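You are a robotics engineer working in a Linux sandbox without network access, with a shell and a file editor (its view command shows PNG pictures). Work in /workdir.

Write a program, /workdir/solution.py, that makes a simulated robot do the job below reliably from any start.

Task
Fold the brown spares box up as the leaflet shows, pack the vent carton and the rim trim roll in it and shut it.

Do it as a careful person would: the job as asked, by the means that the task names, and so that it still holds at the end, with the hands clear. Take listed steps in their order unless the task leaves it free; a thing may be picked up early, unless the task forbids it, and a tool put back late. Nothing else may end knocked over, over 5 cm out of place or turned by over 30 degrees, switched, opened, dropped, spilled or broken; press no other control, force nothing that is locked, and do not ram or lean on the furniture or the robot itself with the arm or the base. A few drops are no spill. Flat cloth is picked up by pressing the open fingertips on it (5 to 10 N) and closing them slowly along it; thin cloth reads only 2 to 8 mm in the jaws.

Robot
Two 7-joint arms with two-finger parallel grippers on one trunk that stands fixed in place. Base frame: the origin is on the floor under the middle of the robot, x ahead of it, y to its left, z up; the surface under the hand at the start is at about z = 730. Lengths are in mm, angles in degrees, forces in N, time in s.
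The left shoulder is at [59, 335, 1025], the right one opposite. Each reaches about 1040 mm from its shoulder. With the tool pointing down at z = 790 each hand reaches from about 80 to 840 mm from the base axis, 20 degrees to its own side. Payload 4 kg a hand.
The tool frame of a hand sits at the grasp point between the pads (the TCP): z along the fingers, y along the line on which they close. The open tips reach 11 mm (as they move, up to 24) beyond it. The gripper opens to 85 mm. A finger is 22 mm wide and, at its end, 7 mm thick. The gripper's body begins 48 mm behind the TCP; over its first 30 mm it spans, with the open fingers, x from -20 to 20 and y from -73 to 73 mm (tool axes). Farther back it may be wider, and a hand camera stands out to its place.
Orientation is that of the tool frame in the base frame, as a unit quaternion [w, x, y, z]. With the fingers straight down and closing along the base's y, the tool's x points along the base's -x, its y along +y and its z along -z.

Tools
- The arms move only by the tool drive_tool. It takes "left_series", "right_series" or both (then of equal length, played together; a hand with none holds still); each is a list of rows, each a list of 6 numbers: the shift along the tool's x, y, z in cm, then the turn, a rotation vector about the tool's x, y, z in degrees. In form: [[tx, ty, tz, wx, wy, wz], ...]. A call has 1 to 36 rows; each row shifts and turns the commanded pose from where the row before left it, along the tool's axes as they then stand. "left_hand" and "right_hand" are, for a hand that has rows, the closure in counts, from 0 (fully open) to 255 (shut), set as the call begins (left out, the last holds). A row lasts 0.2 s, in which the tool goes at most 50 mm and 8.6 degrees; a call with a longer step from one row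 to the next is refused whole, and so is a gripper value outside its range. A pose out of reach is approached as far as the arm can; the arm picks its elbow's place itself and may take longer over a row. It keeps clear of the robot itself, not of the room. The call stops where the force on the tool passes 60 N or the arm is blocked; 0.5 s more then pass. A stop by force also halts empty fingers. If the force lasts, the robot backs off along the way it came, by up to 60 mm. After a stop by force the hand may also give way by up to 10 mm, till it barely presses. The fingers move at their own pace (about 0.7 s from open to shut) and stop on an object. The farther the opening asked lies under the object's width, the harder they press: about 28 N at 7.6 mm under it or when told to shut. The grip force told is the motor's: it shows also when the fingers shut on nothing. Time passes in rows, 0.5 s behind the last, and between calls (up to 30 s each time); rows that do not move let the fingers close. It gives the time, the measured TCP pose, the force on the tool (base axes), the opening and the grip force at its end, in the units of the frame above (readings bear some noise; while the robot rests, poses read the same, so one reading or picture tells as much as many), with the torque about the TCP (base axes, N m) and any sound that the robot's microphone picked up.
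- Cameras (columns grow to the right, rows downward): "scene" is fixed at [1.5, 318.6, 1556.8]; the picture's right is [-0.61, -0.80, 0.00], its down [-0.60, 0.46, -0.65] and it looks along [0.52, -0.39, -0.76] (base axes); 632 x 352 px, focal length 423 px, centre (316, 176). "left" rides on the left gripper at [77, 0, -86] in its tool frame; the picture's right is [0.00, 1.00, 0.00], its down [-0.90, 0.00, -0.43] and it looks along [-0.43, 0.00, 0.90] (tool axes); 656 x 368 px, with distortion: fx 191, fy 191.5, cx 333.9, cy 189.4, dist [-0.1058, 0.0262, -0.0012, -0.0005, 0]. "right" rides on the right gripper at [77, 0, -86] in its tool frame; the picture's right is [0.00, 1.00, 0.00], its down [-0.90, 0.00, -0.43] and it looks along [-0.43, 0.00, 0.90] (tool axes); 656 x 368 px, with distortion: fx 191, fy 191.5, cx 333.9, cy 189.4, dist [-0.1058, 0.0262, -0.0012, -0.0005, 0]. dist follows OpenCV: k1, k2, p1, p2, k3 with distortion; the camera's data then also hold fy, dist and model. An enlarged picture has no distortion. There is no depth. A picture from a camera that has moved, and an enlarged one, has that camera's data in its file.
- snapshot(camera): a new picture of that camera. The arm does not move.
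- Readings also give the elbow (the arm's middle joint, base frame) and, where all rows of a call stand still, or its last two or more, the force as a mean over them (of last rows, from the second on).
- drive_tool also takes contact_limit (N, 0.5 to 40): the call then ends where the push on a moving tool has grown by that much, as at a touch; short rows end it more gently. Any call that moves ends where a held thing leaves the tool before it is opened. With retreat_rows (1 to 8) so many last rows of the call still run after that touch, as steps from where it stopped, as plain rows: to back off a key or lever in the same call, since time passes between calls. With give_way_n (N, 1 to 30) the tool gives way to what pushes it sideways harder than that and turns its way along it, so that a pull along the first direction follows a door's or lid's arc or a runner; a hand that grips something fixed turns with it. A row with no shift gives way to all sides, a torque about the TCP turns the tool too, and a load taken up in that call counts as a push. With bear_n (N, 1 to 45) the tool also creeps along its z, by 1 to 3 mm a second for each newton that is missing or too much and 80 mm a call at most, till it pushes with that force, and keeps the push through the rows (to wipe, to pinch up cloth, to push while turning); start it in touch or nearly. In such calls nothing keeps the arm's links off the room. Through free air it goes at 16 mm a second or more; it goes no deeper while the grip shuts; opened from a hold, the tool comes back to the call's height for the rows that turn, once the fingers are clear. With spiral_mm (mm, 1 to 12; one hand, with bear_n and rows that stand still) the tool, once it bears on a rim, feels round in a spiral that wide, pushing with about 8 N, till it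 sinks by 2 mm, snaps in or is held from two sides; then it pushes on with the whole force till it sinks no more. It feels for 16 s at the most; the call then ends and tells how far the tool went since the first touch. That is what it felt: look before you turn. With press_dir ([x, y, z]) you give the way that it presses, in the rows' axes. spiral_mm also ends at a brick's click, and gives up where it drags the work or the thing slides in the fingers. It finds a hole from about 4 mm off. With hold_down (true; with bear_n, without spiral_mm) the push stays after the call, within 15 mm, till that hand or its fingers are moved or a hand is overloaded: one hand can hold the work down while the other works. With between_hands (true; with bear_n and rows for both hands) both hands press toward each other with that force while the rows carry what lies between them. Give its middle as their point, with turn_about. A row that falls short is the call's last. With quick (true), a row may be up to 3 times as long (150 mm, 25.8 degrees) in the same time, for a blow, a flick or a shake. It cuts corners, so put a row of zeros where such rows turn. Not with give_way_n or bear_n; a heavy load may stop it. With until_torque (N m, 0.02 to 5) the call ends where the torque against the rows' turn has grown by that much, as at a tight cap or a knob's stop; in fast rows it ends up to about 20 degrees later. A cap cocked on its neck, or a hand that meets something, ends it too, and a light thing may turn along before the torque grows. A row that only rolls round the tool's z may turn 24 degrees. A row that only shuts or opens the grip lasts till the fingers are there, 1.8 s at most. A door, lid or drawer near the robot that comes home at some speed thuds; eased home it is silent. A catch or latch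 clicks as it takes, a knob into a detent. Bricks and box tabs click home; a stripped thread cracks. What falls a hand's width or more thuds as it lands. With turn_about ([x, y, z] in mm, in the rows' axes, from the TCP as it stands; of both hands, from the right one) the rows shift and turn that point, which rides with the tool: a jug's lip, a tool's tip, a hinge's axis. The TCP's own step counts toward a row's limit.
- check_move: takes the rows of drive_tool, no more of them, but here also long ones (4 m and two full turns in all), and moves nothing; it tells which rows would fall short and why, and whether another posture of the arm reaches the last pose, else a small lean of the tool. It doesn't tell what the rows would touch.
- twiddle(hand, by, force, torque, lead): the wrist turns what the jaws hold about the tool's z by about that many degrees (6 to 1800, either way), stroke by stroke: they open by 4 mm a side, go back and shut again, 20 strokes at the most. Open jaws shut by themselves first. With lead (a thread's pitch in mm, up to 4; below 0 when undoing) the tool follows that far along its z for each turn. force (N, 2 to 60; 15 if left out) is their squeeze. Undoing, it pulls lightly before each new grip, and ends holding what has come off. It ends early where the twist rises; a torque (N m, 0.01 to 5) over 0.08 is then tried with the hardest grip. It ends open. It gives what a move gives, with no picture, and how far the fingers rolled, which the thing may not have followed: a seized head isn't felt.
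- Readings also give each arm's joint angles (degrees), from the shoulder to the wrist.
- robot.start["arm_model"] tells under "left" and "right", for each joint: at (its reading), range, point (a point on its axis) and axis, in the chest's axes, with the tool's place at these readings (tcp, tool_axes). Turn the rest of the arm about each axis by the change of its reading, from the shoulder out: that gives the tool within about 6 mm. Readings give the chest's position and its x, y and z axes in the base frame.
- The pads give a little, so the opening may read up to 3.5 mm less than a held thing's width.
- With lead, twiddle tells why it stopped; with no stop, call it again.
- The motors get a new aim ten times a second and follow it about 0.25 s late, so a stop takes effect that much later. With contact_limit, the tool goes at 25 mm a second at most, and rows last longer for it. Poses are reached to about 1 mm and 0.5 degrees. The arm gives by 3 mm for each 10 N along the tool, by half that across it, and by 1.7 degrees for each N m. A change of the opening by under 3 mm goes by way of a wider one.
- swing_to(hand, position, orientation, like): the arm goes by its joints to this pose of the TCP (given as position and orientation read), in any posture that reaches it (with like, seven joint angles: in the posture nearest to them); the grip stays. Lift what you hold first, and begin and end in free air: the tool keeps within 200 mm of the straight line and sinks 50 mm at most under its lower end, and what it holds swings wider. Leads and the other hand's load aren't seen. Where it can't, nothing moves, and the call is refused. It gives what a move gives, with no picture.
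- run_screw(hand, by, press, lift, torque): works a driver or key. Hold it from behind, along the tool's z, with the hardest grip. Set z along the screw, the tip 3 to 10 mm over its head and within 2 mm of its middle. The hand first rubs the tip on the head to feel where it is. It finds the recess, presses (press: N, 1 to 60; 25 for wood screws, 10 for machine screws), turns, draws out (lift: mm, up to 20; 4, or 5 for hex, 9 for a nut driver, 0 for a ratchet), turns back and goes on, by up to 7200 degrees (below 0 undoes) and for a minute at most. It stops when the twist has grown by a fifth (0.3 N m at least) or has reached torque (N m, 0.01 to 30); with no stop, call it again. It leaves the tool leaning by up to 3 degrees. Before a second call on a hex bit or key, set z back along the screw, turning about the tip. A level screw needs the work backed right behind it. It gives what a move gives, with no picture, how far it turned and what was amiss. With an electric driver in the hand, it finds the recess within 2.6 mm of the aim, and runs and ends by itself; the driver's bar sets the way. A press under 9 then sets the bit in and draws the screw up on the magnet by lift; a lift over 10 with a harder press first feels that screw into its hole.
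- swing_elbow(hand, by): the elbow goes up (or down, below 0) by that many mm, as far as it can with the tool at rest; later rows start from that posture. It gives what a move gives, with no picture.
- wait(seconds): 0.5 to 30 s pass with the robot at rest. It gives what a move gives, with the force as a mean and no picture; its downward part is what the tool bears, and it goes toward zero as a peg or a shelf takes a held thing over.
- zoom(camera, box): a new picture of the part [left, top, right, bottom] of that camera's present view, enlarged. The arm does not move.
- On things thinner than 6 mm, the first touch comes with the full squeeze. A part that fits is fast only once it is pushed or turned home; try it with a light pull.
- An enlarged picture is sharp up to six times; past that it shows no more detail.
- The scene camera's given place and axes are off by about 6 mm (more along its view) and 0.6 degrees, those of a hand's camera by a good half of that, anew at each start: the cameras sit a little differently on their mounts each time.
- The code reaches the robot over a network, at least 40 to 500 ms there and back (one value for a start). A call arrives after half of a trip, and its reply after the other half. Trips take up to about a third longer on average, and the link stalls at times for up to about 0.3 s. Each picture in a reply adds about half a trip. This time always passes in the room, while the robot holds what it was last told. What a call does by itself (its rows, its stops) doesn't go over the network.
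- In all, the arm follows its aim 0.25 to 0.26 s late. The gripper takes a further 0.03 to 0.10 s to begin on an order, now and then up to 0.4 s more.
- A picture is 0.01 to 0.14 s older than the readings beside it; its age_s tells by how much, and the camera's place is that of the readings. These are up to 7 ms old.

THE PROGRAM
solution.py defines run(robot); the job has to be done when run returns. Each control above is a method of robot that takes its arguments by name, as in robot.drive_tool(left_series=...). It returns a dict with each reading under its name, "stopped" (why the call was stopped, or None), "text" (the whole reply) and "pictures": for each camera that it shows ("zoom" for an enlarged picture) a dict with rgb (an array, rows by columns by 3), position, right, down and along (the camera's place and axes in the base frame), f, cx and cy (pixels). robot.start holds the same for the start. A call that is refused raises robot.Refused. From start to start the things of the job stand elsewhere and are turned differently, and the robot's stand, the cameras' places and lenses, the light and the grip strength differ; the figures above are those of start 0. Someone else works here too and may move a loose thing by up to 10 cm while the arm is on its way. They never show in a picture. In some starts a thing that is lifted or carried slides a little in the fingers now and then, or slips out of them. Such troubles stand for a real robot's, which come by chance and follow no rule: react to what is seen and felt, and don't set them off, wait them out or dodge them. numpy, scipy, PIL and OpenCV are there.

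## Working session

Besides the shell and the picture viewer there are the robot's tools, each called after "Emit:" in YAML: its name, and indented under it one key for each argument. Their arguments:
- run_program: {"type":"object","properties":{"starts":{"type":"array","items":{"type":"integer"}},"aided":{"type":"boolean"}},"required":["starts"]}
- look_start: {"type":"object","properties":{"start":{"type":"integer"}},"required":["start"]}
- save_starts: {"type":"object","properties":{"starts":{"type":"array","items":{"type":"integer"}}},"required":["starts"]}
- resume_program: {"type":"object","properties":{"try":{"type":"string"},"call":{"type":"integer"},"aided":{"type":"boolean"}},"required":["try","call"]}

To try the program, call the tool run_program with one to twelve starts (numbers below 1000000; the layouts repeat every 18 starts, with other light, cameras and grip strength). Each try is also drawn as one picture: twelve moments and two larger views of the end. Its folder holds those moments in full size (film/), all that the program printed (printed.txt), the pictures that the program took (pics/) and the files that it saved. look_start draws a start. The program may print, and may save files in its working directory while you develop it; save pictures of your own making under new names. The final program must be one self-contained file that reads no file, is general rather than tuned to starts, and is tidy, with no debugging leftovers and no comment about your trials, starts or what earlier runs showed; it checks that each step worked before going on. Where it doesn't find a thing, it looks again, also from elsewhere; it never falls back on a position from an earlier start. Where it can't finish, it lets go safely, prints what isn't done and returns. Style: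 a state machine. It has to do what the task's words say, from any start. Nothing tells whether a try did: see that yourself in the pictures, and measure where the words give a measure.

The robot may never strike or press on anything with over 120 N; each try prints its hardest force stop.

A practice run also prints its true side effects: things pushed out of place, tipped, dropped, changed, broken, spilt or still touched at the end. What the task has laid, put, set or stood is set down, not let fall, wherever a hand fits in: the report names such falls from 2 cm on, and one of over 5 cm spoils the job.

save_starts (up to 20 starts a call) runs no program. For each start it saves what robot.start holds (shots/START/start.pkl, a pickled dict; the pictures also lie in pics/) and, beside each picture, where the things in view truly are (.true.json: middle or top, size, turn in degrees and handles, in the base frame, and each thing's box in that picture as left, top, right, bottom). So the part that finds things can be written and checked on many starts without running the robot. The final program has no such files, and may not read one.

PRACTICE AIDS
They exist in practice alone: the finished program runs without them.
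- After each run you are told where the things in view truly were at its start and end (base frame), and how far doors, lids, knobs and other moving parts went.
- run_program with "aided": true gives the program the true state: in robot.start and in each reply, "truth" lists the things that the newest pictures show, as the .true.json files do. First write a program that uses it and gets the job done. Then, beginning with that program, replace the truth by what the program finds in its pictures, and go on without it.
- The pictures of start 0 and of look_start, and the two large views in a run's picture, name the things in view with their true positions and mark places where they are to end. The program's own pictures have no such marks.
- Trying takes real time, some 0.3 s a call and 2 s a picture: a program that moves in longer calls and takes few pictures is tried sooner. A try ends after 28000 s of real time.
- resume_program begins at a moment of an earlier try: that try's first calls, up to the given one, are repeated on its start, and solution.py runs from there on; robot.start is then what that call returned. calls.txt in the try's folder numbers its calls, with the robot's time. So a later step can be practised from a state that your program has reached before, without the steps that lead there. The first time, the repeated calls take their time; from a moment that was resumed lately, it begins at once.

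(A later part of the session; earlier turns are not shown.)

```bash
cd /workdir; cat dev/src/a_head.py dev/src/b_shapes.py dev/src/d_motion.py
```

```text
"""Folds the brown spares box, packs the vent carton and the rim trim roll in it and shuts it.

The job is a state machine (class Job). Lengths are in mm, angles in degrees, forces in N.

Work is described in the box frame: its origin is on the table under the middle of the box's
floor, x points away from the robot, y toward the box's front wall and z up. Where the lid lies
to the robot's left the frame is mirrored and the hands swap their parts.
"""
from collections import Counter, namedtuple
from contextlib import suppress
from functools import partial

import cv2
import numpy as np
from scipy import ndimage
from scipy.spatial import cKDTree
from scipy.spatial.transform import Rotation

X, Y, Z = np.eye(3)
TABLE_HEIGHT = 730.0        # roughly; it is measured by touch


class Setback(Exception):
    """A step did not go as it should. The state machine looks again and repeats it."""


class Misplaced(Setback):
    """The box or an item does not lie where the work needs it."""


class Slipped(Setback):
    """What was between the fingers has left them."""


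def vec(*values):
    return np.array(values, float)


def cos_sin(angle):
    return np.cos(np.radians(angle)), np.sin(np.radians(angle))


def turn(axis, angle):
    """The matrix of a turn about a unit axis."""
    c, s = cos_sin(angle)
    x, y, z = axis
    return c * np.eye(3) + s * np.array([[0, -z, y], [z, 0, -x], [-y, x, 0]]) + (1 - c) * np.outer(axis, axis)


def wrap(angle, low=-180.0):
    return (angle - low) % 360.0 + low


class Frame:
    """A place on the table. With handed = -1 its y axis is mirrored."""

    def __init__(self, x, y, z, yaw=0.0, handed=1):
        self.origin = vec(x, y, z)
        self.yaw = yaw
        self.handed = handed
        self.axes = turn(Z, yaw) * vec(1, handed, 1)

    def world(self, points):
        return self.origin + np.asarray(points, float) @ self.axes.T

    def local(self, points):
        return (np.asarray(points, float) - self.origin) @ self.axes

    def heading(self, angle):
        return self.yaw + self.handed * angle


# ---------------------------------------------------------------------------------------------
# The shapes of the things
# ---------------------------------------------------------------------------------------------

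CARD = 3.0                  # thickness of the card
SIDE_HINGE, SIDE_LENGTH = 96.5, 45.2
EAR_HINGE = 78.2
FRONT_HINGE, FRONT_LENGTH = 81.7, 94.8
BACK_HINGE, BACK_LENGTH = -81.6, 44.8
LID_HINGE, LID_LENGTH = -126.4, 153.2
WING_HINGE, WING_LENGTH = 92.0, 36.5
FLAP_HINGE, FLAP_LENGTH = -279.6, 36.9
WALL_HEIGHT = 48.0
CARTON_SIZE = (80.0, 48.0, 28.0)
ROLL_DIAMETER, ROLL_HEIGHT = 56.0, 20.0
SIDES = {"far": 1, "near": -1}

# A convex piece of a thing. One that hangs on a parent folds up about the line through `hinge`
# that lies square to `outward`, by the angle that bears its name.
Slab = namedtuple("Slab", "name outline thickness parent hinge outward", defaults=(None, None, None))


def oblong(x0, x1, y0, y1):
    return [(x0, y0), (x1, y0), (x1, y1), (x0, y1)]


def blank_slabs():
    """The panels of the box as they lie when it is flat."""
    def across(name, parent, half, y0, y1, taper=0.0):
        outline = [(-half, y0), (half, y0), (half - taper, y1), (taper - half, y1)]
        return Slab(name, outline, CARD, parent, (0, y0), np.sign(y1 - y0) * Y)

    slabs = [
        Slab("floor", oblong(-SIDE_HINGE, SIDE_HINGE, BACK_HINGE, FRONT_HINGE), CARD),
        across("front wall", "floor", 95.0, FRONT_HINGE, 126.7),
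        across("wall top", "front wall", 94.0, 126.7, 133.4),
        across("inner wall", "wall top", 93.5, 133.4, FRONT_HINGE + FRONT_LENGTH, taper=3.0),
        across("back wall", "floor", 95.0, BACK_HINGE, LID_HINGE),
        across("lid", "back wall", WING_HINGE, LID_HINGE, FLAP_HINGE),
        across("flap", "lid", 87.5, FLAP_HINGE, FLAP_HINGE - FLAP_LENGTH, taper=12.3)]
    for where, sign in SIDES.items():
        def piece(name, parent, hinge, outward, outline):
            slabs.append(Slab(name, np.array(outline) * (sign, 1), CARD, parent,
                              (sign * hinge[0], hinge[1]), outward * vec(sign, 1, 1)))

        side = f"{where} side"
        piece(side, "floor", (SIDE_HINGE, 0), X, oblong(SIDE_HINGE, SIDE_HINGE + SIDE_LENGTH, -EAR_HINGE, EAR_HINGE))
        piece(f"{where} front ear", side, (0, EAR_HINGE), Y,
              [(99.5, EAR_HINGE), (140, EAR_HINGE), (140, 118), (130.3, 136.5), (99.5, 136.5)])
        piece(f"{where} back ear", side, (0, -EAR_HINGE), -Y,
              [(99.5, -EAR_HINGE), (140, -EAR_HINGE), (140, -110), (130, -130), (99.5, -130)])
        piece(f"{where} wing", "lid", (WING_HINGE, 0), X,
              [(92, -131), (107, -140), (117.5, -153), (128.5, -173), (128.5, -258), (92, -273)])
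        piece("inner wall", "wall top", (0, 133.4), Y, oblong(37, 69, 170, 179.5))
    return slabs


def carton_slabs():
    length, width, height = CARTON_SIZE
    return [Slab("vent carton", oblong(-length / 2, length / 2, -width / 2, width / 2), height)]


def roll_slabs():
    return [Slab("rim trim roll", ROLL_DIAMETER / 2 * np.transpose(cos_sin(np.arange(0, 360, 15))), ROLL_HEIGHT)]


class Thing:
    """A body of slabs, with what is known of its place and its hinges."""

    def __init__(self, colour, slabs, spacing):
        self.colour = colour
        self.slabs = slabs
        self.name = slabs[0].name
        self.width = np.ptp(np.array(slabs[0].outline)[:, 1])
        self.state = dict(x=0.0, y=0.0, z=TABLE_HEIGHT, yaw=0.0, handed=1)
        self.state.update({slab.name: 0.0 for slab in slabs if slab.parent})
        self.corners, points, directions, owners = [], [], [], []
        for index, slab in enumerate(slabs):
            low = np.c_[slab.outline, np.zeros(len(slab.outline))]
            high = low + slab.thickness * Z
            self.corners.append(np.vstack([low, high]))
            for start, end in zip(np.vstack([low, high, low]),
                                  np.vstack([np.roll(low, 1, 0), np.roll(high, 1, 0), high])):
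                length = np.linalg.norm(end - start)
                count = round(length / spacing)
                points += [start + (end - start) * (i + 0.5) / count for i in range(count)]
                directions += [(end - start) / length] * count
                owners += [index] * count
        self.edge_points, self.edge_directions, self.owners = map(np.array, (points, directions, owners))

    @property
    def frame(self):
        return Frame(*(self.state[key] for key in ("x", "y", "z", "yaw", "handed")))

    def placements(self):
        """The turn and the shift that take each slab to where it is."""
        frame = self.frame
        placed = {}
        for slab in self.slabs:
            if slab.parent is None:
                placed[slab.name] = frame.axes, frame.origin
            elif slab.name not in placed:
                rotation, shift = placed[slab.parent]
                fold = turn(vec(slab.outward[1], -slab.outward[0], 0), self.state[slab.name])
                pivot = vec(*slab.hinge, CARD / 2)
                placed[slab.name] = rotation @ fold, shift + rotation @ (pivot - fold @ pivot)
        return [np.array(part) for part in zip(*(placed[slab.name] for slab in self.slabs))]

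    def edges(self, which=slice(None)):
        """Points on the slabs' edges, and the edges' directions there."""
        rotations, shifts = self.placements()
        rotations, shifts = rotations[self.owners[which]], shifts[self.owners[which]]
        return (np.einsum("nij,nj->ni", rotations, self.edge_points[which]) + shifts,
                np.einsum("nij,nj->ni", rotations, self.edge_directions[which]))

    def outline(self, eye, room):
        """The edge points on the outline as seen from the eye, with that much free background beside
        them: their indices, their places and the directions that lead away from the thing."""
        points, directions = self.edges()
        normals = np.cross(directions, points - eye)
        normals /= np.linalg.norm(normals, axis=1)[:, None] + 1e-9
        rays = points + np.multiply.outer([0.2, room, -0.2, -room], normals) - eye
        flat = rays[..., :2] / np.maximum(-rays[..., 2:], 1.0)
        covered = np.zeros(flat.shape[:2], bool)
        for corners, rotation, shift in zip(self.corners, *self.placements()):
            rays = corners @ rotation.T + shift - eye
            hull = cv2.convexHull((rays[:, :2] / np.maximum(-rays[:, 2:], 1.0)).astype(np.float32))[:, 0]
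            inward = (np.roll(hull, -1, 0) - hull) @ [[0, 1], [-1, 0]]
            covered |= np.all(flat @ inward.T >= np.sum(hull * inward, axis=1), axis=-1)
        ahead = ~covered[0] & ~covered[1] & covered[2] & covered[3]
        behind = covered[0] & covered[1] & ~covered[2] & ~covered[3]
        which = np.flatnonzero(ahead | behind)
        return which, points[which], normals[which] * np.where(ahead[which], 1, -1)[:, None]


# ---------------------------------------------------------------------------------------------
# Hands
# ---------------------------------------------------------------------------------------------

# How a hand is held: the heading of its camera seen from above, and how far and toward which
# heading its wrist leans.
Stance = namedtuple("Stance", "camera lean toward", defaults=(0, 0))
UPRIGHT = Stance(180)
TIP = 24.0                  # from the TCP to the ends of the shut fingers
WRIST = 334.0               # from there back to the wrist
REACH = (275.0, 712.0)      # how near to and how far from its shoulder a wrist goes with ease
SHUT, OPEN = 0.0, 85.3


def tool_axes(pose):
    """A pose is the fingertips' place, the camera's heading and the wrist's lean along x and y."""
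    lean = Rotation.from_rotvec(np.radians([-pose[5], pose[4], 0.0])).as_matrix()
    return lean @ turn(Z, pose[3]) * vec(1, -1, -1)


def tool_point(pose):
    return pose[:3] - TIP * tool_axes(pose)[:, 2]


class Hand:
    """One arm. Its fingertips are steered in the frame that the rig works in."""

    POSTURE = (-17, 27, -60, 67, 23, 99, 143)       # elbow up and out
    JOINT_STIFFNESS = vec(1000, 1000, 1000, 1000, 480, 480, 480) * 1e3     # N mm per radian
    TOOL_GIVE = np.diag([0.14, 0.14, 0.31])         # mm per N

    def __init__(self, rig, side, start):
        self.rig = rig
        self.side = side
        self.outward = 1 if side == "left" else -1
        chest = np.array(start["chest axes"], float).T
        origin = np.array(start["chest position"], float)
        model = start["arm_model"][side]
        self.joint_zero = np.array(model["at"], float)
        self.joint_points = np.array(model["point"], float) @ chest.T + origin
        self.joint_axes = np.array(model["axis"], float) @ chest.T
        self.joint_axes /= np.linalg.norm(self.joint_axes, axis=1)[:, None]
        self.shoulder = self.joint_points[1]
        self.aim = self.measured()
        self.stance = UPRIGHT

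    def reading(self, name):
        return np.array(self.rig.reply[f"{self.side}_{name}"], float)

    def wrap_camera(self, heading):
        """The same heading, within the range that the wrist turns through."""
        return wrap(heading, 135.0 if self.side == "left" else -135.0)

    def measured(self):
        axes = Rotation.from_quat(np.roll(self.reading("orientation"), -1)).as_matrix()
        up = -axes[:, 2]
        lean = np.degrees(np.arccos(np.clip(up[2], -1, 1))) * up[:2] / max(np.hypot(*up[:2]), 1e-9)
        camera = tool_axes(np.r_[0, 0, 0, 0, lean]).T @ axes[:, 0]
        heading = self.wrap_camera(np.degrees(np.arctan2(-camera[1], camera[0])))
        return np.r_[self.reading("position") + TIP * axes[:, 2], heading, lean]

    @property
    def tip(self):
        return self.rig.frame.local(self.measured()[:3])

    @property
    def aimed_tip(self):
        return self.rig.frame.local(self.aim[:3])

    @property
    def force(self):
        return self.reading("force") @ self.rig.frame.axes

    @property
    def opening(self):
        return float(self.reading("gripper_width"))

    @property
    def holding(self):
        return self.opening > 1.5 and self.reading("grasp_force") > 5

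    def strain(self, tips, stance, frame):
        """How far the wrist would be out of easy reach with the fingertips at these places (base frame)."""
        lean = stance.lean * np.array(cos_sin(frame.heading(stance.toward)))
        arm = tips - WRIST * tool_axes(np.r_[0, 0, 0, 0, lean])[:, 2] - self.shoulder
        length = np.linalg.norm(arm, axis=-1, keepdims=True)
        level = np.maximum(np.sum(arm[..., :2] ** 2, axis=-1, keepdims=True), 1.0)
        return arm[..., :2] * length * (length - np.clip(length, *REACH)) / level

    def pose(self, tip, stance, frame=None):
        """The pose for that place and stance; the hand leans a little more where its reach asks for it."""
        frame = frame or self.rig.frame
        tip = frame.world(tip)
        relief = np.clip(-self.strain(tip, stance, frame) / WRIST, -0.3, 0.3)
        lean = stance.lean * np.array(cos_sin(frame.heading(stance.toward))) + np.degrees(relief)
        return np.r_[tip + 9 * np.linalg.norm(relief) * Z, self.wrap_camera(frame.heading(stance.camera)), lean]

    def compliance(self):
        """The matrix that tells how far a force on the fingertips bends the arm as it now stands."""
        rotation, shift, points, axes = np.eye(3), np.zeros(3), [], []
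        for point, axis, angle in zip(self.joint_points, self.joint_axes,
                                      self.reading("joint angles") - self.joint_zero):
            points.append(rotation @ point + shift)
            axes.append(rotation @ axis)
            step = turn(axis, angle)
            shift = shift + rotation @ (point - step @ point)
            rotation = rotation @ step
        pose = self.measured()
        at_tip = np.cross(axes, pose[:3] - np.array(points))
        at_tool = np.cross(axes, tool_point(pose) - np.array(points))
        tool = tool_axes(pose)
        give = at_tool.T @ (at_tip / self.JOINT_STIFFNESS[:, None]) + tool @ self.TOOL_GIVE @ tool.T
        return self.rig.frame.axes.T @ give @ self.rig.frame.axes

    def bend(self, force):
        """How far to aim beyond a contact to meet that force; no farther than the arm takes without stopping."""
        bend = self.compliance() @ force
        return bend * min(1.0, 33 / np.linalg.norm(bend))

    def path(self, *tips, stance=None):
        self.stance = stance or self.stance
        return [self.pose(tip, self.stance) for tip in tips]

    def move(self, *tips, stance=None, grip=None, **options):
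        grips = {} if grip is None else {self: grip}
        return self.rig.drive({self: self.path(*tips, stance=stance)}, grips, **options)

    def sink(self, *tips, limit=6.0):
        """Goes where nothing should be in the way, gently enough to stop if something is.
        The arm follows short rows more exactly than long ones."""
        if self.move(*tips, touch=limit, step=5):
            raise Setback(f"the {self.side} hand met something")

    def slide(self, tip, opening, step=4):
        """Moves along what is between the fingers. The robot takes that for a slip and stops, so it goes on."""
        for _ in range(3):
            with suppress(Slipped):
                self.move(tip, tip, grip=opening, step=step)
                return

    def lift_off(self, height):
        """The path that takes the load off the fingertips without dragging them, and then rises."""
        tip = self.measured()[:3]
        return [np.r_[tip + rise * Z, self.aim[3:]] for rise in (3, max(3, height - self.tip[2]))]

    def grip(self, opening):
        self.rig.drive({self: [self.aim] * 2}, {self: opening})

    def raise_elbow(self):
        stopped = self.rig.call("swing_elbow", hand=self.side, by=150)["stopped"]
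        if stopped:
            raise Setback(stopped)

    def swing(self, pose, posture=None):
        """Goes by the joints. This also sets the hand's aim anew, which stops and loads leave a little off."""
        like = self.reading("joint angles") if posture is None else posture
        orientation = np.roll(Rotation.from_matrix(tool_axes(pose)).as_quat(), 1)
        reply = self.rig.call("swing_to", hand=self.side, position=tool_point(pose).tolist(),
                              orientation=orientation.tolist(), like=[float(angle) for angle in like])
        if reply["stopped"]:
            raise Setback(reply["stopped"])
        self.aim = pose


class Rig:
    """The robot with its two hands and its latest readings."""

    def __init__(self, robot):
        self.robot = robot
        self.reply = robot.start
        self.sounds = ""
        self.frame = Frame(0, 0, TABLE_HEIGHT)
        self.left = Hand(self, "left", robot.start)
        self.right = Hand(self, "right", robot.start)
        self.hands = (self.left, self.right)

    def call(self, control, **arguments):
        try:
            reply = getattr(self.robot, control)(**arguments)
        except self.robot.Refused as refusal:
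            raise Setback(f"{control} was refused: {refusal}") from refusal
        if "left_position" in reply:
            self.reply = reply
            self.sounds += str(reply.get("heard") or "")
            for hand in self.hands if reply["stopped"] else ():
                hand.aim = hand.measured()
        return reply

    def wait(self, seconds):
        self.call("wait", seconds=float(seconds))

    @staticmethod
    def subdivide(start, waypoints, step):
        poses = []
        for goal in waypoints:
            shift = np.linalg.norm(goal[:3] - start[:3])
            angle = np.hypot(goal[3] - start[3], np.linalg.norm(goal[4:] - start[4:]))
            count = max(1, int(np.ceil(max(shift / step, angle / 7.0) - 1e-6)))
            poses += list(np.linspace(start, goal, count + 1)[1:])
            start = goal
        return poses

    @staticmethod
    def rows(poses):
        rows = []
        for start, goal in zip(poses, poses[1:]):
            axes = tool_axes(start)
            shift = (tool_point(goal) - tool_point(start)) @ axes / 10
            twist = Rotation.from_matrix(axes.T @ tool_axes(goal)).as_rotvec()
            rows.append(np.r_[shift, np.degrees(twist)].tolist())
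        return rows

    def drive(self, paths, grips=None, step=40, touch=None):
        """Takes the hands along their paths. With touch, it tells whether so hard a touch ended the move."""
        paths = {hand: self.subdivide(hand.aim, path, step) for hand, path in paths.items()}
        length = max(map(len, paths.values()))
        for first in range(0, length, 36):
            arguments = {"contact_limit": touch} if touch else {}
            for hand, path in paths.items():
                poses = [path[min(i, len(path) - 1)] for i in range(first, min(first + 36, length))]
                arguments[f"{hand.side}_series"] = self.rows([hand.aim] + poses)
                if grips and hand in grips:
                    arguments[f"{hand.side}_hand"] = round(np.interp(grips[hand], (SHUT, 42, OPEN), (255, 128, 0)))
                hand.aim = poses[-1]
            stopped = self.call("drive_tool", **arguments)["stopped"]
            if stopped and "left the tool" in stopped:
                raise Slipped(stopped)
            if stopped and touch:
                return True
            if stopped:
                raise Setback(stopped)
            for hand in paths:
                if np.linalg.norm(hand.measured()[:3] - hand.aim[:3]) > 12 + np.linalg.norm(hand.force):
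                    hand.aim = hand.measured()
                    raise Setback(f"the {hand.side} hand fell short of its aim")
        return False
```

```bash
cd /workdir; cat dev/src/e_bench.py
```

```text
# ---------------------------------------------------------------------------------------------
# Keeping track of the things and moving them about
# ---------------------------------------------------------------------------------------------

# The front hand works at the front wall's end of the box, the rear hand at the lid's end.
FRONT, REAR = 1, -1
HOME = {FRONT: vec(20, 130, 230), REAR: vec(20, -170, 230)}
PINNING = {FRONT: Stance(180, 30, 90), REAR: Stance(180, 30, 270)}
REACHING_IN = Stance(180, 42, 90)
LOCKING = Stance(0, 25, 285)
LENGTHWISE = Stance(270)
TUCKING = Stance(270, 10, 0)
ANCHORING = Stance(295, 84, 90)

# What a stage of the work needs of the box's place: the points that are hardest to reach,
# those that need the table under them and those that have to be clear of other things.
Needs = namedtuple("Needs", "reaches support room")
FINGER_ROOM = [(152, -22, 0), (-152, -22, 0), (140, -235, 0), (-140, -235, 0),
               (140, 120, 0), (-140, 120, 0), (0, 190, 0), (0, -335, 0)]
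FOLDING = Needs(
    [(end, (sign * x, y, z), stance) for sign in (1, -1) for end, x, y, z, stance in (
        (REAR, 160, -22, 0, UPRIGHT), (REAR, 138, -92, 14, UPRIGHT), (FRONT, 138, 92, 14, UPRIGHT),
        (REAR, 146, -235, 0, UPRIGHT), (FRONT, 62, -205, 3, PINNING[FRONT]), (FRONT, 0, 50, 60, UPRIGHT))],
    FINGER_ROOM, FINGER_ROOM + [(185, y, 0) for y in range(-260, 121, 76)])
SHUTTING = Needs(
    [(REAR, (18, 90, 110), TUCKING), (REAR, (10, -290, 120), LENGTHWISE), (FRONT, (-18, 74, 59), ANCHORING)],
    [(x, y, 0) for x in (-110, 110) for y in (-100, 100)], [(100, y, 0) for y in range(-300, 301, 75)])

# Places from which the left hand can look for an item that it has lost sight of.
LOOKOUTS = [(470, 200, 330), (380, 350, 300), (620, 300, 280), (400, 0, 300)]

# Points on an open hand: toward its camera, along its jaws and above its fingertips.
HAND_SHAPE = np.array([(along, sign * across, up) for sign in (1, -1) for along, across, up in (
    (11, 50, 13), (-11, 50, 13), (0, 60, 40), (20, 73, 72), (-20, 73, 72), (60, 16, 107), (99, 16, 107),
    (-55, 20, 114), (80, 47, 160))], float)


class Bench:
    """What is known of the table and the things on it, and the ways to shift them."""

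    def __init__(self, robot):
        self.rig = Rig(robot)
        self.mounts = {hand: np.zeros(7) for hand in self.rig.hands}
        self.box = Thing("brown", blank_slabs(), 8.0)
        self.carton = Thing("blue", carton_slabs(), 4.0)
        self.roll = Thing("black", roll_slabs(), 5.0)
        self.loose_items = [self.carton, self.roll]
        self.loose_hinges = set()
        self.shapes = []        # those that the box may have while a fold is unfinished
        self.height = TABLE_HEIGHT
        self.table = None
        self.place = None       # where the box is to lie
        self.hand = {}
        self.taken_from = None  # where the item in the hand came from

    # --- looking

    def views(self, *hands):
        return [View(self.rig.call("snapshot", camera=hand.side)["pictures"][hand.side], self.mounts[hand])
                for hand in hands or self.rig.hands]

    def survey(self, attempt):
        """Finds the table, the box and the items from high up, each attempt from another place."""
        rig = self.rig
        x, y = ((470, 200), (400, 260), (520, 150))[attempt % 3]
        rig.frame = Frame(0, 0, self.height)
        rig.drive({hand: [np.r_[hand.aim[:2], max(hand.aim[2], self.height + 350), hand.aim[3:]],
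                          np.r_[420, hand.outward * np.clip(hand.outward * hand.aim[1], 120, 400),
                                self.height + 370, hand.aim[3:]]] for hand in rig.hands},
                  dict.fromkeys(rig.hands, SHUT))
        for hand in rig.hands:
            hand.swing(hand.pose((x, y * hand.outward, 390), UPRIGHT), Hand.POSTURE)
        views = self.views()
        self.table = TableMap(views, self.height)
        self.box.state.update(x=450.0, y=-100.0, yaw=0.0, handed=1)
        if not locate(self.box, views, PLACE, 360, 18, np.arange(0, 360, 10), self.on_table, self.mounts.values()):
            raise Setback("the box is not to be seen")
        if abs(self.box.state["yaw"]) > 90:
            self.box.state.update(yaw=wrap(self.box.state["yaw"] + 180), handed=-1)
        for item in self.loose_items:
            item.state.update(x=450.0, y=100.0)
            if not self.locate_item(item, views, 450):
                raise Setback(f"the {item.name} is not to be seen")
        self.table.mark_obstacles([self.box] + self.loose_items)
        self.hand = dict(zip((FRONT, REAR), rig.hands[::self.box.state["handed"]]))
        self.place = self.choose_place(FOLDING)
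        rig.frame = self.box.frame

    def on_table(self, points):
        return self.table.from_edge(points) > 0

    def locate_item(self, item, views, span):
        if item is self.roll:
            return locate(item, views, dict(x=30.0, y=30.0), span, 8, [0], self.on_table)
        return locate(item, views, PLACE, span, 8, np.arange(0, 180, 15), self.on_table)

    def follow_box(self, views):
        """Brings the box's place up to date, and reads which of its possible shapes it has."""
        box, before, shapes, readings = self.box, self.box.state, self.shapes, []
        spreads = dict(PLACE, **dict.fromkeys(self.loose_hinges, 6.0))
        for guess in [{}, *shapes[:1], *shapes[-1:]]:
            box.state = dict(before, **guess)
            agreement = locate(box, views, spreads, 144, 12, np.arange(-30, 31, 6))
            if agreement and shapes:
                read_hinges(box, views, shapes)
                agreement = fit(box, views, dict(spreads, **dict.fromkeys(shapes[0], 6.0)))
            readings.append((agreement, box.state))
            if agreement > SURE:
                break
        agreement, box.state = max(readings, key=lambda reading: reading[0])
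        if agreement < FOUND:
            box.state = before
            raise Setback("the box is not to be seen")
        self.rig.frame = box.frame

    def go_home(self, frame=None):
        rig = self.rig
        paths = {hand: [hand.pose(HOME[end], UPRIGHT, frame or self.place)] for end, hand in self.hand.items()}
        if any(np.abs(path[0] - hand.aim).max() > 2 or hand.opening > 2 for hand, path in paths.items()):
            rig.drive(paths, dict.fromkeys(rig.hands, SHUT))
        for hand in rig.hands:
            hand.stance = UPRIGHT
            hand.swing(hand.aim)

    def look_round(self):
        self.go_home()
        views = self.views()
        self.follow_box(views)
        for item in self.loose_items:
            self.locate_item(item, views, 128)

    def check_place(self):
        """Looks whether the box lies at its place with nothing in the way."""
        self.look_round()
        if self.off_place() > 18 or any(self.in_the_way(item, [self.box.frame], 14) for item in self.loose_items):
            raise Misplaced("the things are not where the work needs them")

    def off_place(self):
        ends = [(0, 150, 0), (0, -250, 0)]
        return np.linalg.norm(self.box.frame.world(ends) - self.place.world(ends), axis=1).max()

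    def feel_table(self):
        """Measures the table's height by a touch on the box's floor."""
        self.go_home()
        hand = self.hand[FRONT if self.box.state["y"] * self.box.state["handed"] > 0 else REAR]
        other = self.hand[REAR] if hand is self.hand[FRONT] else self.hand[FRONT]
        self.follow_box(self.views())
        aside = self.rig.frame.world((0, 0, 230)) + 260 * other.outward * Y
        self.rig.drive({hand: hand.path((0, 0, 40), stance=UPRIGHT), other: other.path(self.rig.frame.local(aside))})
        if not hand.move((0, 0, -30), touch=4):
            raise Setback("the table was not felt")
        hand.move(hand.aimed_tip - 3 * Z)
        lowest = hand.measured()[2] - 9 * np.radians(np.linalg.norm(hand.aim[4:]))
        hand.move((0, 0, 80))
        spot = self.box.frame.origin
        self.follow_box(self.views(other))
        if np.abs(self.box.frame.local(spot)[:2]).max() > 60:
            raise Setback("the box was not under the finger")
        self.height = self.place.origin[2] = lowest - CARD
        for thing in [self.box] + self.loose_items:
            thing.state["z"] = self.height

    def calibrate(self):
        """Finds how the hand cameras sit on their mounts, from views of the blank with the wrists turned."""
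        views, places = [], []
        for twist, shift in ((0, (0, 0, 0)), (90, (-40, -60, -50)), (180, (-80, -20, -30))):
            self.rig.drive({hand: [hand.pose(HOME[end] + shift, Stance(180 + end * twist), self.place)]
                            for end, hand in self.hand.items()})
            views += self.views()
            self.follow_box(views[-2:])
            places.append(self.box.frame.origin)
        self.go_home()
        if np.ptp(places, axis=0).max() > 25:
            raise Setback("the box moved between the views")
        agreement = [fit(self.box, views, PLACE, self.mounts.values()) for _ in range(2)][-1]
        if agreement < 0.85:
            for mount in self.mounts.values():
                mount[:] = 0
            raise Setback("the views of the box do not agree")

    # --- planning

    def choose_place(self, needs):
        """The place for the box that the hands reach best, with room round it and few items to move."""
        handed, origin = self.box.state["handed"], self.box.frame.origin
        square = Frame(0, 0, 0, 0, handed)
        places = np.array([(x, y, self.height) for x in range(340, 640, 10) for y in range(-320, 321, 10)], float)

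        def strain(reaches):
            return np.max([np.linalg.norm(self.hand[end].strain(places + square.world(tip), stance, square), axis=1)
                           for end, tip, stance in reaches], axis=0)

        support = self.table.from_edge(places[:, None] + square.world(needs.support)).min(axis=1)
        room = self.table.from_obstacles(places[:, None] + square.world(needs.room)).min(axis=1)
        costs = ((strain(needs.reaches) / 25) ** 2 + 0.7 * (strain(SHUTTING.reaches) > 0)
                 + (np.maximum(12 - support, 0) / 8) ** 2 + (np.maximum(30 - room, 0) / 20) ** 2 + 50 * (room < 3)
                 + np.linalg.norm(places - origin, axis=1) / (200 if self.place else 500))
        if needs is SHUTTING and handed < 0:
            # Held level, the right hand keeps its elbow above the next bench only if it works well to the right.
            costs += np.maximum(places[:, 1] + 110, 0) / 10
        outline = square.world(self.box.frame.local(self.box.edges()[0]))[:, :2]
        taken = cKDTree(np.r_[outline, square.world(FINGER_ROOM)[:, :2]])
        for item in self.loose_items:
            gaps, _ = taken.query(item.edges()[0][::4, :2] - places[:, None, :2], distance_upper_bound=60)
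            costs += (gaps.min(axis=1) < 25) + np.maximum(45 - gaps.min(axis=1), 0) / 150
        return Frame(*places[costs.argmin()], 0.0, handed)

    def box_way(self):
        """The frames through which the box goes from where it lies to its place."""
        here = self.box.frame
        count = 2 + int(self.off_place() / 8)
        return [Frame(*origin, yaw, here.handed) for origin, yaw in
                zip(np.linspace(here.origin, self.place.origin, count), np.linspace(here.yaw, 0, count))]

    def ground_taken(self, frames):
        points = self.box.frame.local(self.box.edges()[0])
        return cKDTree(np.vstack([frame.world(points) for frame in frames] + [frames[-1].world(FINGER_ROOM)])[:, :2])

    def in_the_way(self, item, frames, margin):
        return self.ground_taken(frames).query(item.edges()[0][:, :2])[0].min() < margin

    def things_besides(self, item):
        """The edges of what stands up from the table, but for that item."""
        things = [thing for thing in (self.box, self.carton, self.roll) if thing is not item]
        points = np.vstack([thing.edges()[0] for thing in things])
        return points[points[:, 2] > self.height + 8]

    def hand_room(self, tips, heading, item):
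        """The room round the open, upright hand at these places, when it is there for that item."""
        points = np.asarray(tips)[..., None, :] + HAND_SHAPE @ turn(Z, heading).T
        return np.minimum(cKDTree(self.things_besides(item)).query(points)[0],
                          self.table.from_obstacles(points) + 0.15 * HAND_SHAPE[:, 2]).min(axis=-1)

    def item_room(self, places, yaw, item):
        """The room round the item if it lay at these places."""
        outline = item.edge_points[item.edge_points[:, 2] == 0] @ turn(Z, yaw).T
        taken = cKDTree(self.things_besides(item)[:, :2])
        return taken.query((places[:, None] + outline)[..., :2], distance_upper_bound=40)[0].min(axis=1)

    def widest_opening(self, item, heading):
        """How far the jaws can be open round the item without meeting its neighbours."""
        x, y, _ = ((self.things_besides(item) - item.frame.origin) @ turn(Z, heading)).T
        return 2 * np.min(np.abs(y[np.abs(x) < 16]) - 12, initial=OPEN / 2)

    def plan_grasp(self, item):
        """The camera's heading with which the left hand has most room to take the item, and the jaws' opening."""
        headings = np.arange(180, 450, 30) if item is self.roll else (item.state["yaw"] - 165) % 180 + vec(165, 345)
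        heading = max(headings[headings < 455], key=lambda heading: (
            min(self.hand_room(item.frame.origin, heading, item), 25) + self.widest_opening(item, heading)
            - (heading - 180) / 40))
        return heading, max(self.widest_opening(item, heading), item.width + 9)

    def parking_place(self, item, frames):
        places = np.array([(x, y, self.height) for x in range(220, 840, 10) for y in range(-100, 600, 10)], float)
        rim = places[:, None] + item.edge_points[::3]
        gaps = self.ground_taken(frames).query(rim[..., :2], distance_upper_bound=60)[0].min(axis=1)
        from_edge = self.table.from_edge(rim).min(axis=1)
        hand_room, item_room = self.hand_room(places, 180, item), self.item_room(places, 0, item)
        usable = ((gaps > 20) & (from_edge > 3) & (self.table.from_obstacles(places) > 45) & (hand_room > 10)
                  & (item_room > 12) & (places[:, 1] > self.place.origin[1]))
        for frame in frames:
            x, y, _ = frame.local(places).T
            usable &= (np.abs(x) > 140) | (y > 180) | (y < -320)
        if not usable.any():
            raise Setback(f"there is no room to put the {item.name} aside")
        costs = (np.linalg.norm(places - item.frame.origin, axis=1) + 4 * np.maximum(45 - gaps, 0)
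                 + 5 * np.maximum(45 - from_edge, 0) + 10 * np.maximum(20 - hand_room, 0)
                 + 5 * np.maximum(35 - item_room, 0)
                 + 5 * np.linalg.norm(self.rig.left.strain(places, UPRIGHT, Frame(0, 0, 0)), axis=1))
        return places[usable][costs[usable].argmin()]

    # --- moving things

    def arrange(self, needs):
        """Puts aside what is in the way and brings the box to the best place for the work."""
        self.look_round()
        self.place = self.choose_place(needs)
        for item in self.loose_items:
            if self.in_the_way(item, self.box_way(), 8) or self.in_the_way(item, [self.place], 18):
                spot = self.parking_place(item, self.box_way())
                self.pick_up(item)
                self.carry(item, [spot], 34)
                if not self.set_down(item, spot):
                    self.table.block(spot)
                    raise Setback(f"the {item.name} met something on its way down")
                self.look_round()
        for attempt in range(6):
            if self.off_place() < 8 + 2 * attempt:
                return
            if any(self.in_the_way(item, self.box_way()[1:], 3) for item in self.loose_items):
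                raise Misplaced("an item is in the box's way")
            (self.pull_box if self.box.state["inner wall"] > 80 else self.drag_box)()
            self.look_round()
        raise Setback("the box does not follow the fingers")

    def drag_box(self):
        """Slides the box with one finger pressed on its floor and one on its lid."""
        rig = self.rig
        spots = {self.hand[FRONT]: vec(0, 0, CARD), self.hand[REAR]: vec(0, -245, CARD)}
        rig.drive({hand: hand.path(spot + 90 * Z, stance=UPRIGHT) for hand, spot in spots.items()})
        if rig.drive({hand: hand.path(spot + 9 * Z) for hand, spot in spots.items()}, step=5, touch=6):
            raise Setback("a finger met something above the box")
        rig.drive({hand: hand.path(spot - hand.bend(10 * Z)) for hand, spot in spots.items()}, step=4)
        for leg in range(4):
            try:
                self.follow_box(self.views())
            except Setback:
                if leg:
                    break
            if self.off_place() < 6 or any(np.linalg.norm(hand.tip - spot) > 50 for hand, spot in spots.items()):
                break
            way, paths = self.box_way()[:18], {}
            pulls = {hand: hand.tip - way[-1].local(way[0].world(hand.tip)) for hand in spots}
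            longest = max(5.0, *map(np.linalg.norm, pulls.values()))
            for hand, pull in pulls.items():
                # A finger that the box turns about presses lightly, or it would act as a brake.
                press = 5 + 10 * np.linalg.norm(pull) / longest
                pull /= max(np.linalg.norm(pull), 5.0)
                tip = hand.tip + 3 * pull + hand.bend(press * (0.4 * pull - Z))
                paths[hand] = [hand.pose(tip, UPRIGHT, frame) for frame in way]
            rig.drive(paths)
            self.box.state.update(x=way[-1].origin[0], y=way[-1].origin[1], yaw=way[-1].yaw)
        rig.drive({hand: hand.lift_off(80) for hand in rig.hands})

    def pull_box(self):
        """Slides the box by its finished front wall."""
        hand, way = self.hand[FRONT], self.box_way()
        hold = vec(0, 78.3, 33)
        hand.move(hold + 40 * Z, stance=UPRIGHT, grip=40)
        self.follow_box(self.views())
        hand.move(hold + 30 * Z)
        hand.sink(hold)
        hand.grip(SHUT)
        if not 6 < hand.opening < 14:
            raise Setback("the front wall is not between the fingers")
        rear = self.hand[REAR]
        self.rig.drive({hand: [hand.pose(hold, UPRIGHT, frame) for frame in way],
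                        rear: [rear.pose(HOME[REAR], UPRIGHT, frame) for frame in way]})
        self.box.state.update(x=self.place.origin[0], y=self.place.origin[1], yaw=0.0)
        self.rig.frame = self.box.frame
        hand.grip(30)
        hand.move(hold + 60 * Z)

    def search_for(self, item):
        """Looks for the item from one place after another."""
        hand = self.rig.left
        for lookout in LOOKOUTS:
            self.rig.drive({hand: hand.lift_off(230) + hand.path(lookout, stance=UPRIGHT)})
            if self.locate_item(item, self.views(hand), 400):
                return
        raise Setback(f"the {item.name} is not to be seen")

    def hover_over(self, item):
        """Brings the open left hand close over the item, following it if it turns out to lie elsewhere."""
        rig, hand = self.rig, self.rig.left
        height = 220
        for _ in range(7):
            spot = rig.frame.local(item.frame.origin) * (1, 1, 0)
            heading, _ = self.plan_grasp(item)
            if hand.tip[2] < height - 10:
                rig.drive({hand: hand.lift_off(height)})
            hand.move(spot + height * Z, stance=Stance(heading), grip=OPEN)
            if not self.locate_item(item, self.views(hand), 128):
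                self.search_for(item)
                height = 220
                continue
            shift = np.linalg.norm((rig.frame.local(item.frame.origin) - spot)[:2])
            if height == 60 and shift < 5:
                return
            height = 60 if shift < 30 else 220
        raise Setback(f"the {item.name} does not lie still")

    def pick_up(self, item):
        """Takes the item in the left hand."""
        rig, hand = self.rig, self.rig.left
        rig.frame = Frame(0, 0, self.height)
        x, y, _ = self.box.frame.origin
        rig.right.move((x, min(y - 280, item.state["y"] - 300, -300), 260), stance=UPRIGHT)
        for _ in range(3):
            self.hover_over(item)
            spot = rig.frame.local(item.frame.origin) + 2 * Z
            hand.move(spot + 45 * Z, grip=self.plan_grasp(item)[1], step=5)
            if not hand.move(spot, touch=6, step=5):
                hand.grip(item.width - 12)
                if hand.holding and abs(hand.opening - item.width) < 7:
                    self.taken_from = spot
                    return
                hand.grip(item.width + 9)
        raise Setback(f"the {item.name} is not between the fingers")

    def carry(self, item, route, clearance, yaw=0.0):
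        """Carries the item along the route (base frame), so high above the table."""
        hand, up = self.rig.left, (clearance + 2) * Z
        self.rig.frame = Frame(0, 0, self.height)
        hand.move(hand.aimed_tip * (1, 1, 0) + up, step=20)
        hand.move(*(point * (1, 1, 0) + up for point in route), stance=Stance(180 + yaw), step=25)
        if not hand.holding or abs(hand.opening - item.width) > 12:
            raise Slipped(f"the {item.name} slipped from the fingers")

    def set_down(self, item, place, yaw=0.0):
        """Lowers the item until it stands, and lets go of it. Keeps it and says no if it is stopped too early."""
        hand = self.rig.left
        spot = place + (2 - self.height) * Z
        hand.move(spot - 5 * Z, touch=5)
        if hand.tip[2] > spot[2] + 16:
            return False
        hand.grip(item.width + 14)
        self.taken_from = None
        item.state.update(x=place[0], y=place[1], z=place[2], yaw=yaw)
        hand.move(spot + 70 * Z, step=20)
        hand.move(spot * (1, 1, 0) + 230 * Z)
        return True

    def let_go(self):
        """Puts an item in the hand back where it came from, opens what else is held and lifts both hands clear."""
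        rig, left = self.rig, self.rig.left
        rig.frame = Frame(0, 0, self.height)
        spot, self.taken_from = self.taken_from, None
        if spot is not None and left.holding:
            with suppress(Setback):
                rig.drive({left: left.lift_off(80) + left.path(spot + 80 * Z)}, step=25)
            with suppress(Setback):
                left.move(left.aimed_tip * (1, 1, 0) - 3 * Z, touch=5)
        middle = (left.tip[1] + rig.right.tip[1]) / 2
        for hand in sorted(rig.hands, key=lambda hand: -hand.tip[2]):
            with suppress(Setback):
                if hand.opening > 1.5:
                    hand.grip(min(hand.opening + 45, OPEN))
            with suppress(Setback):
                rig.drive({hand: hand.lift_off(130)}, step=25)
            x, y, z = hand.tip
            y += hand.outward * max(0.0, 150 - hand.outward * (y - middle))
            hand.move((x, y, max(z, 210)), stance=Stance(hand.aim[3]))
```

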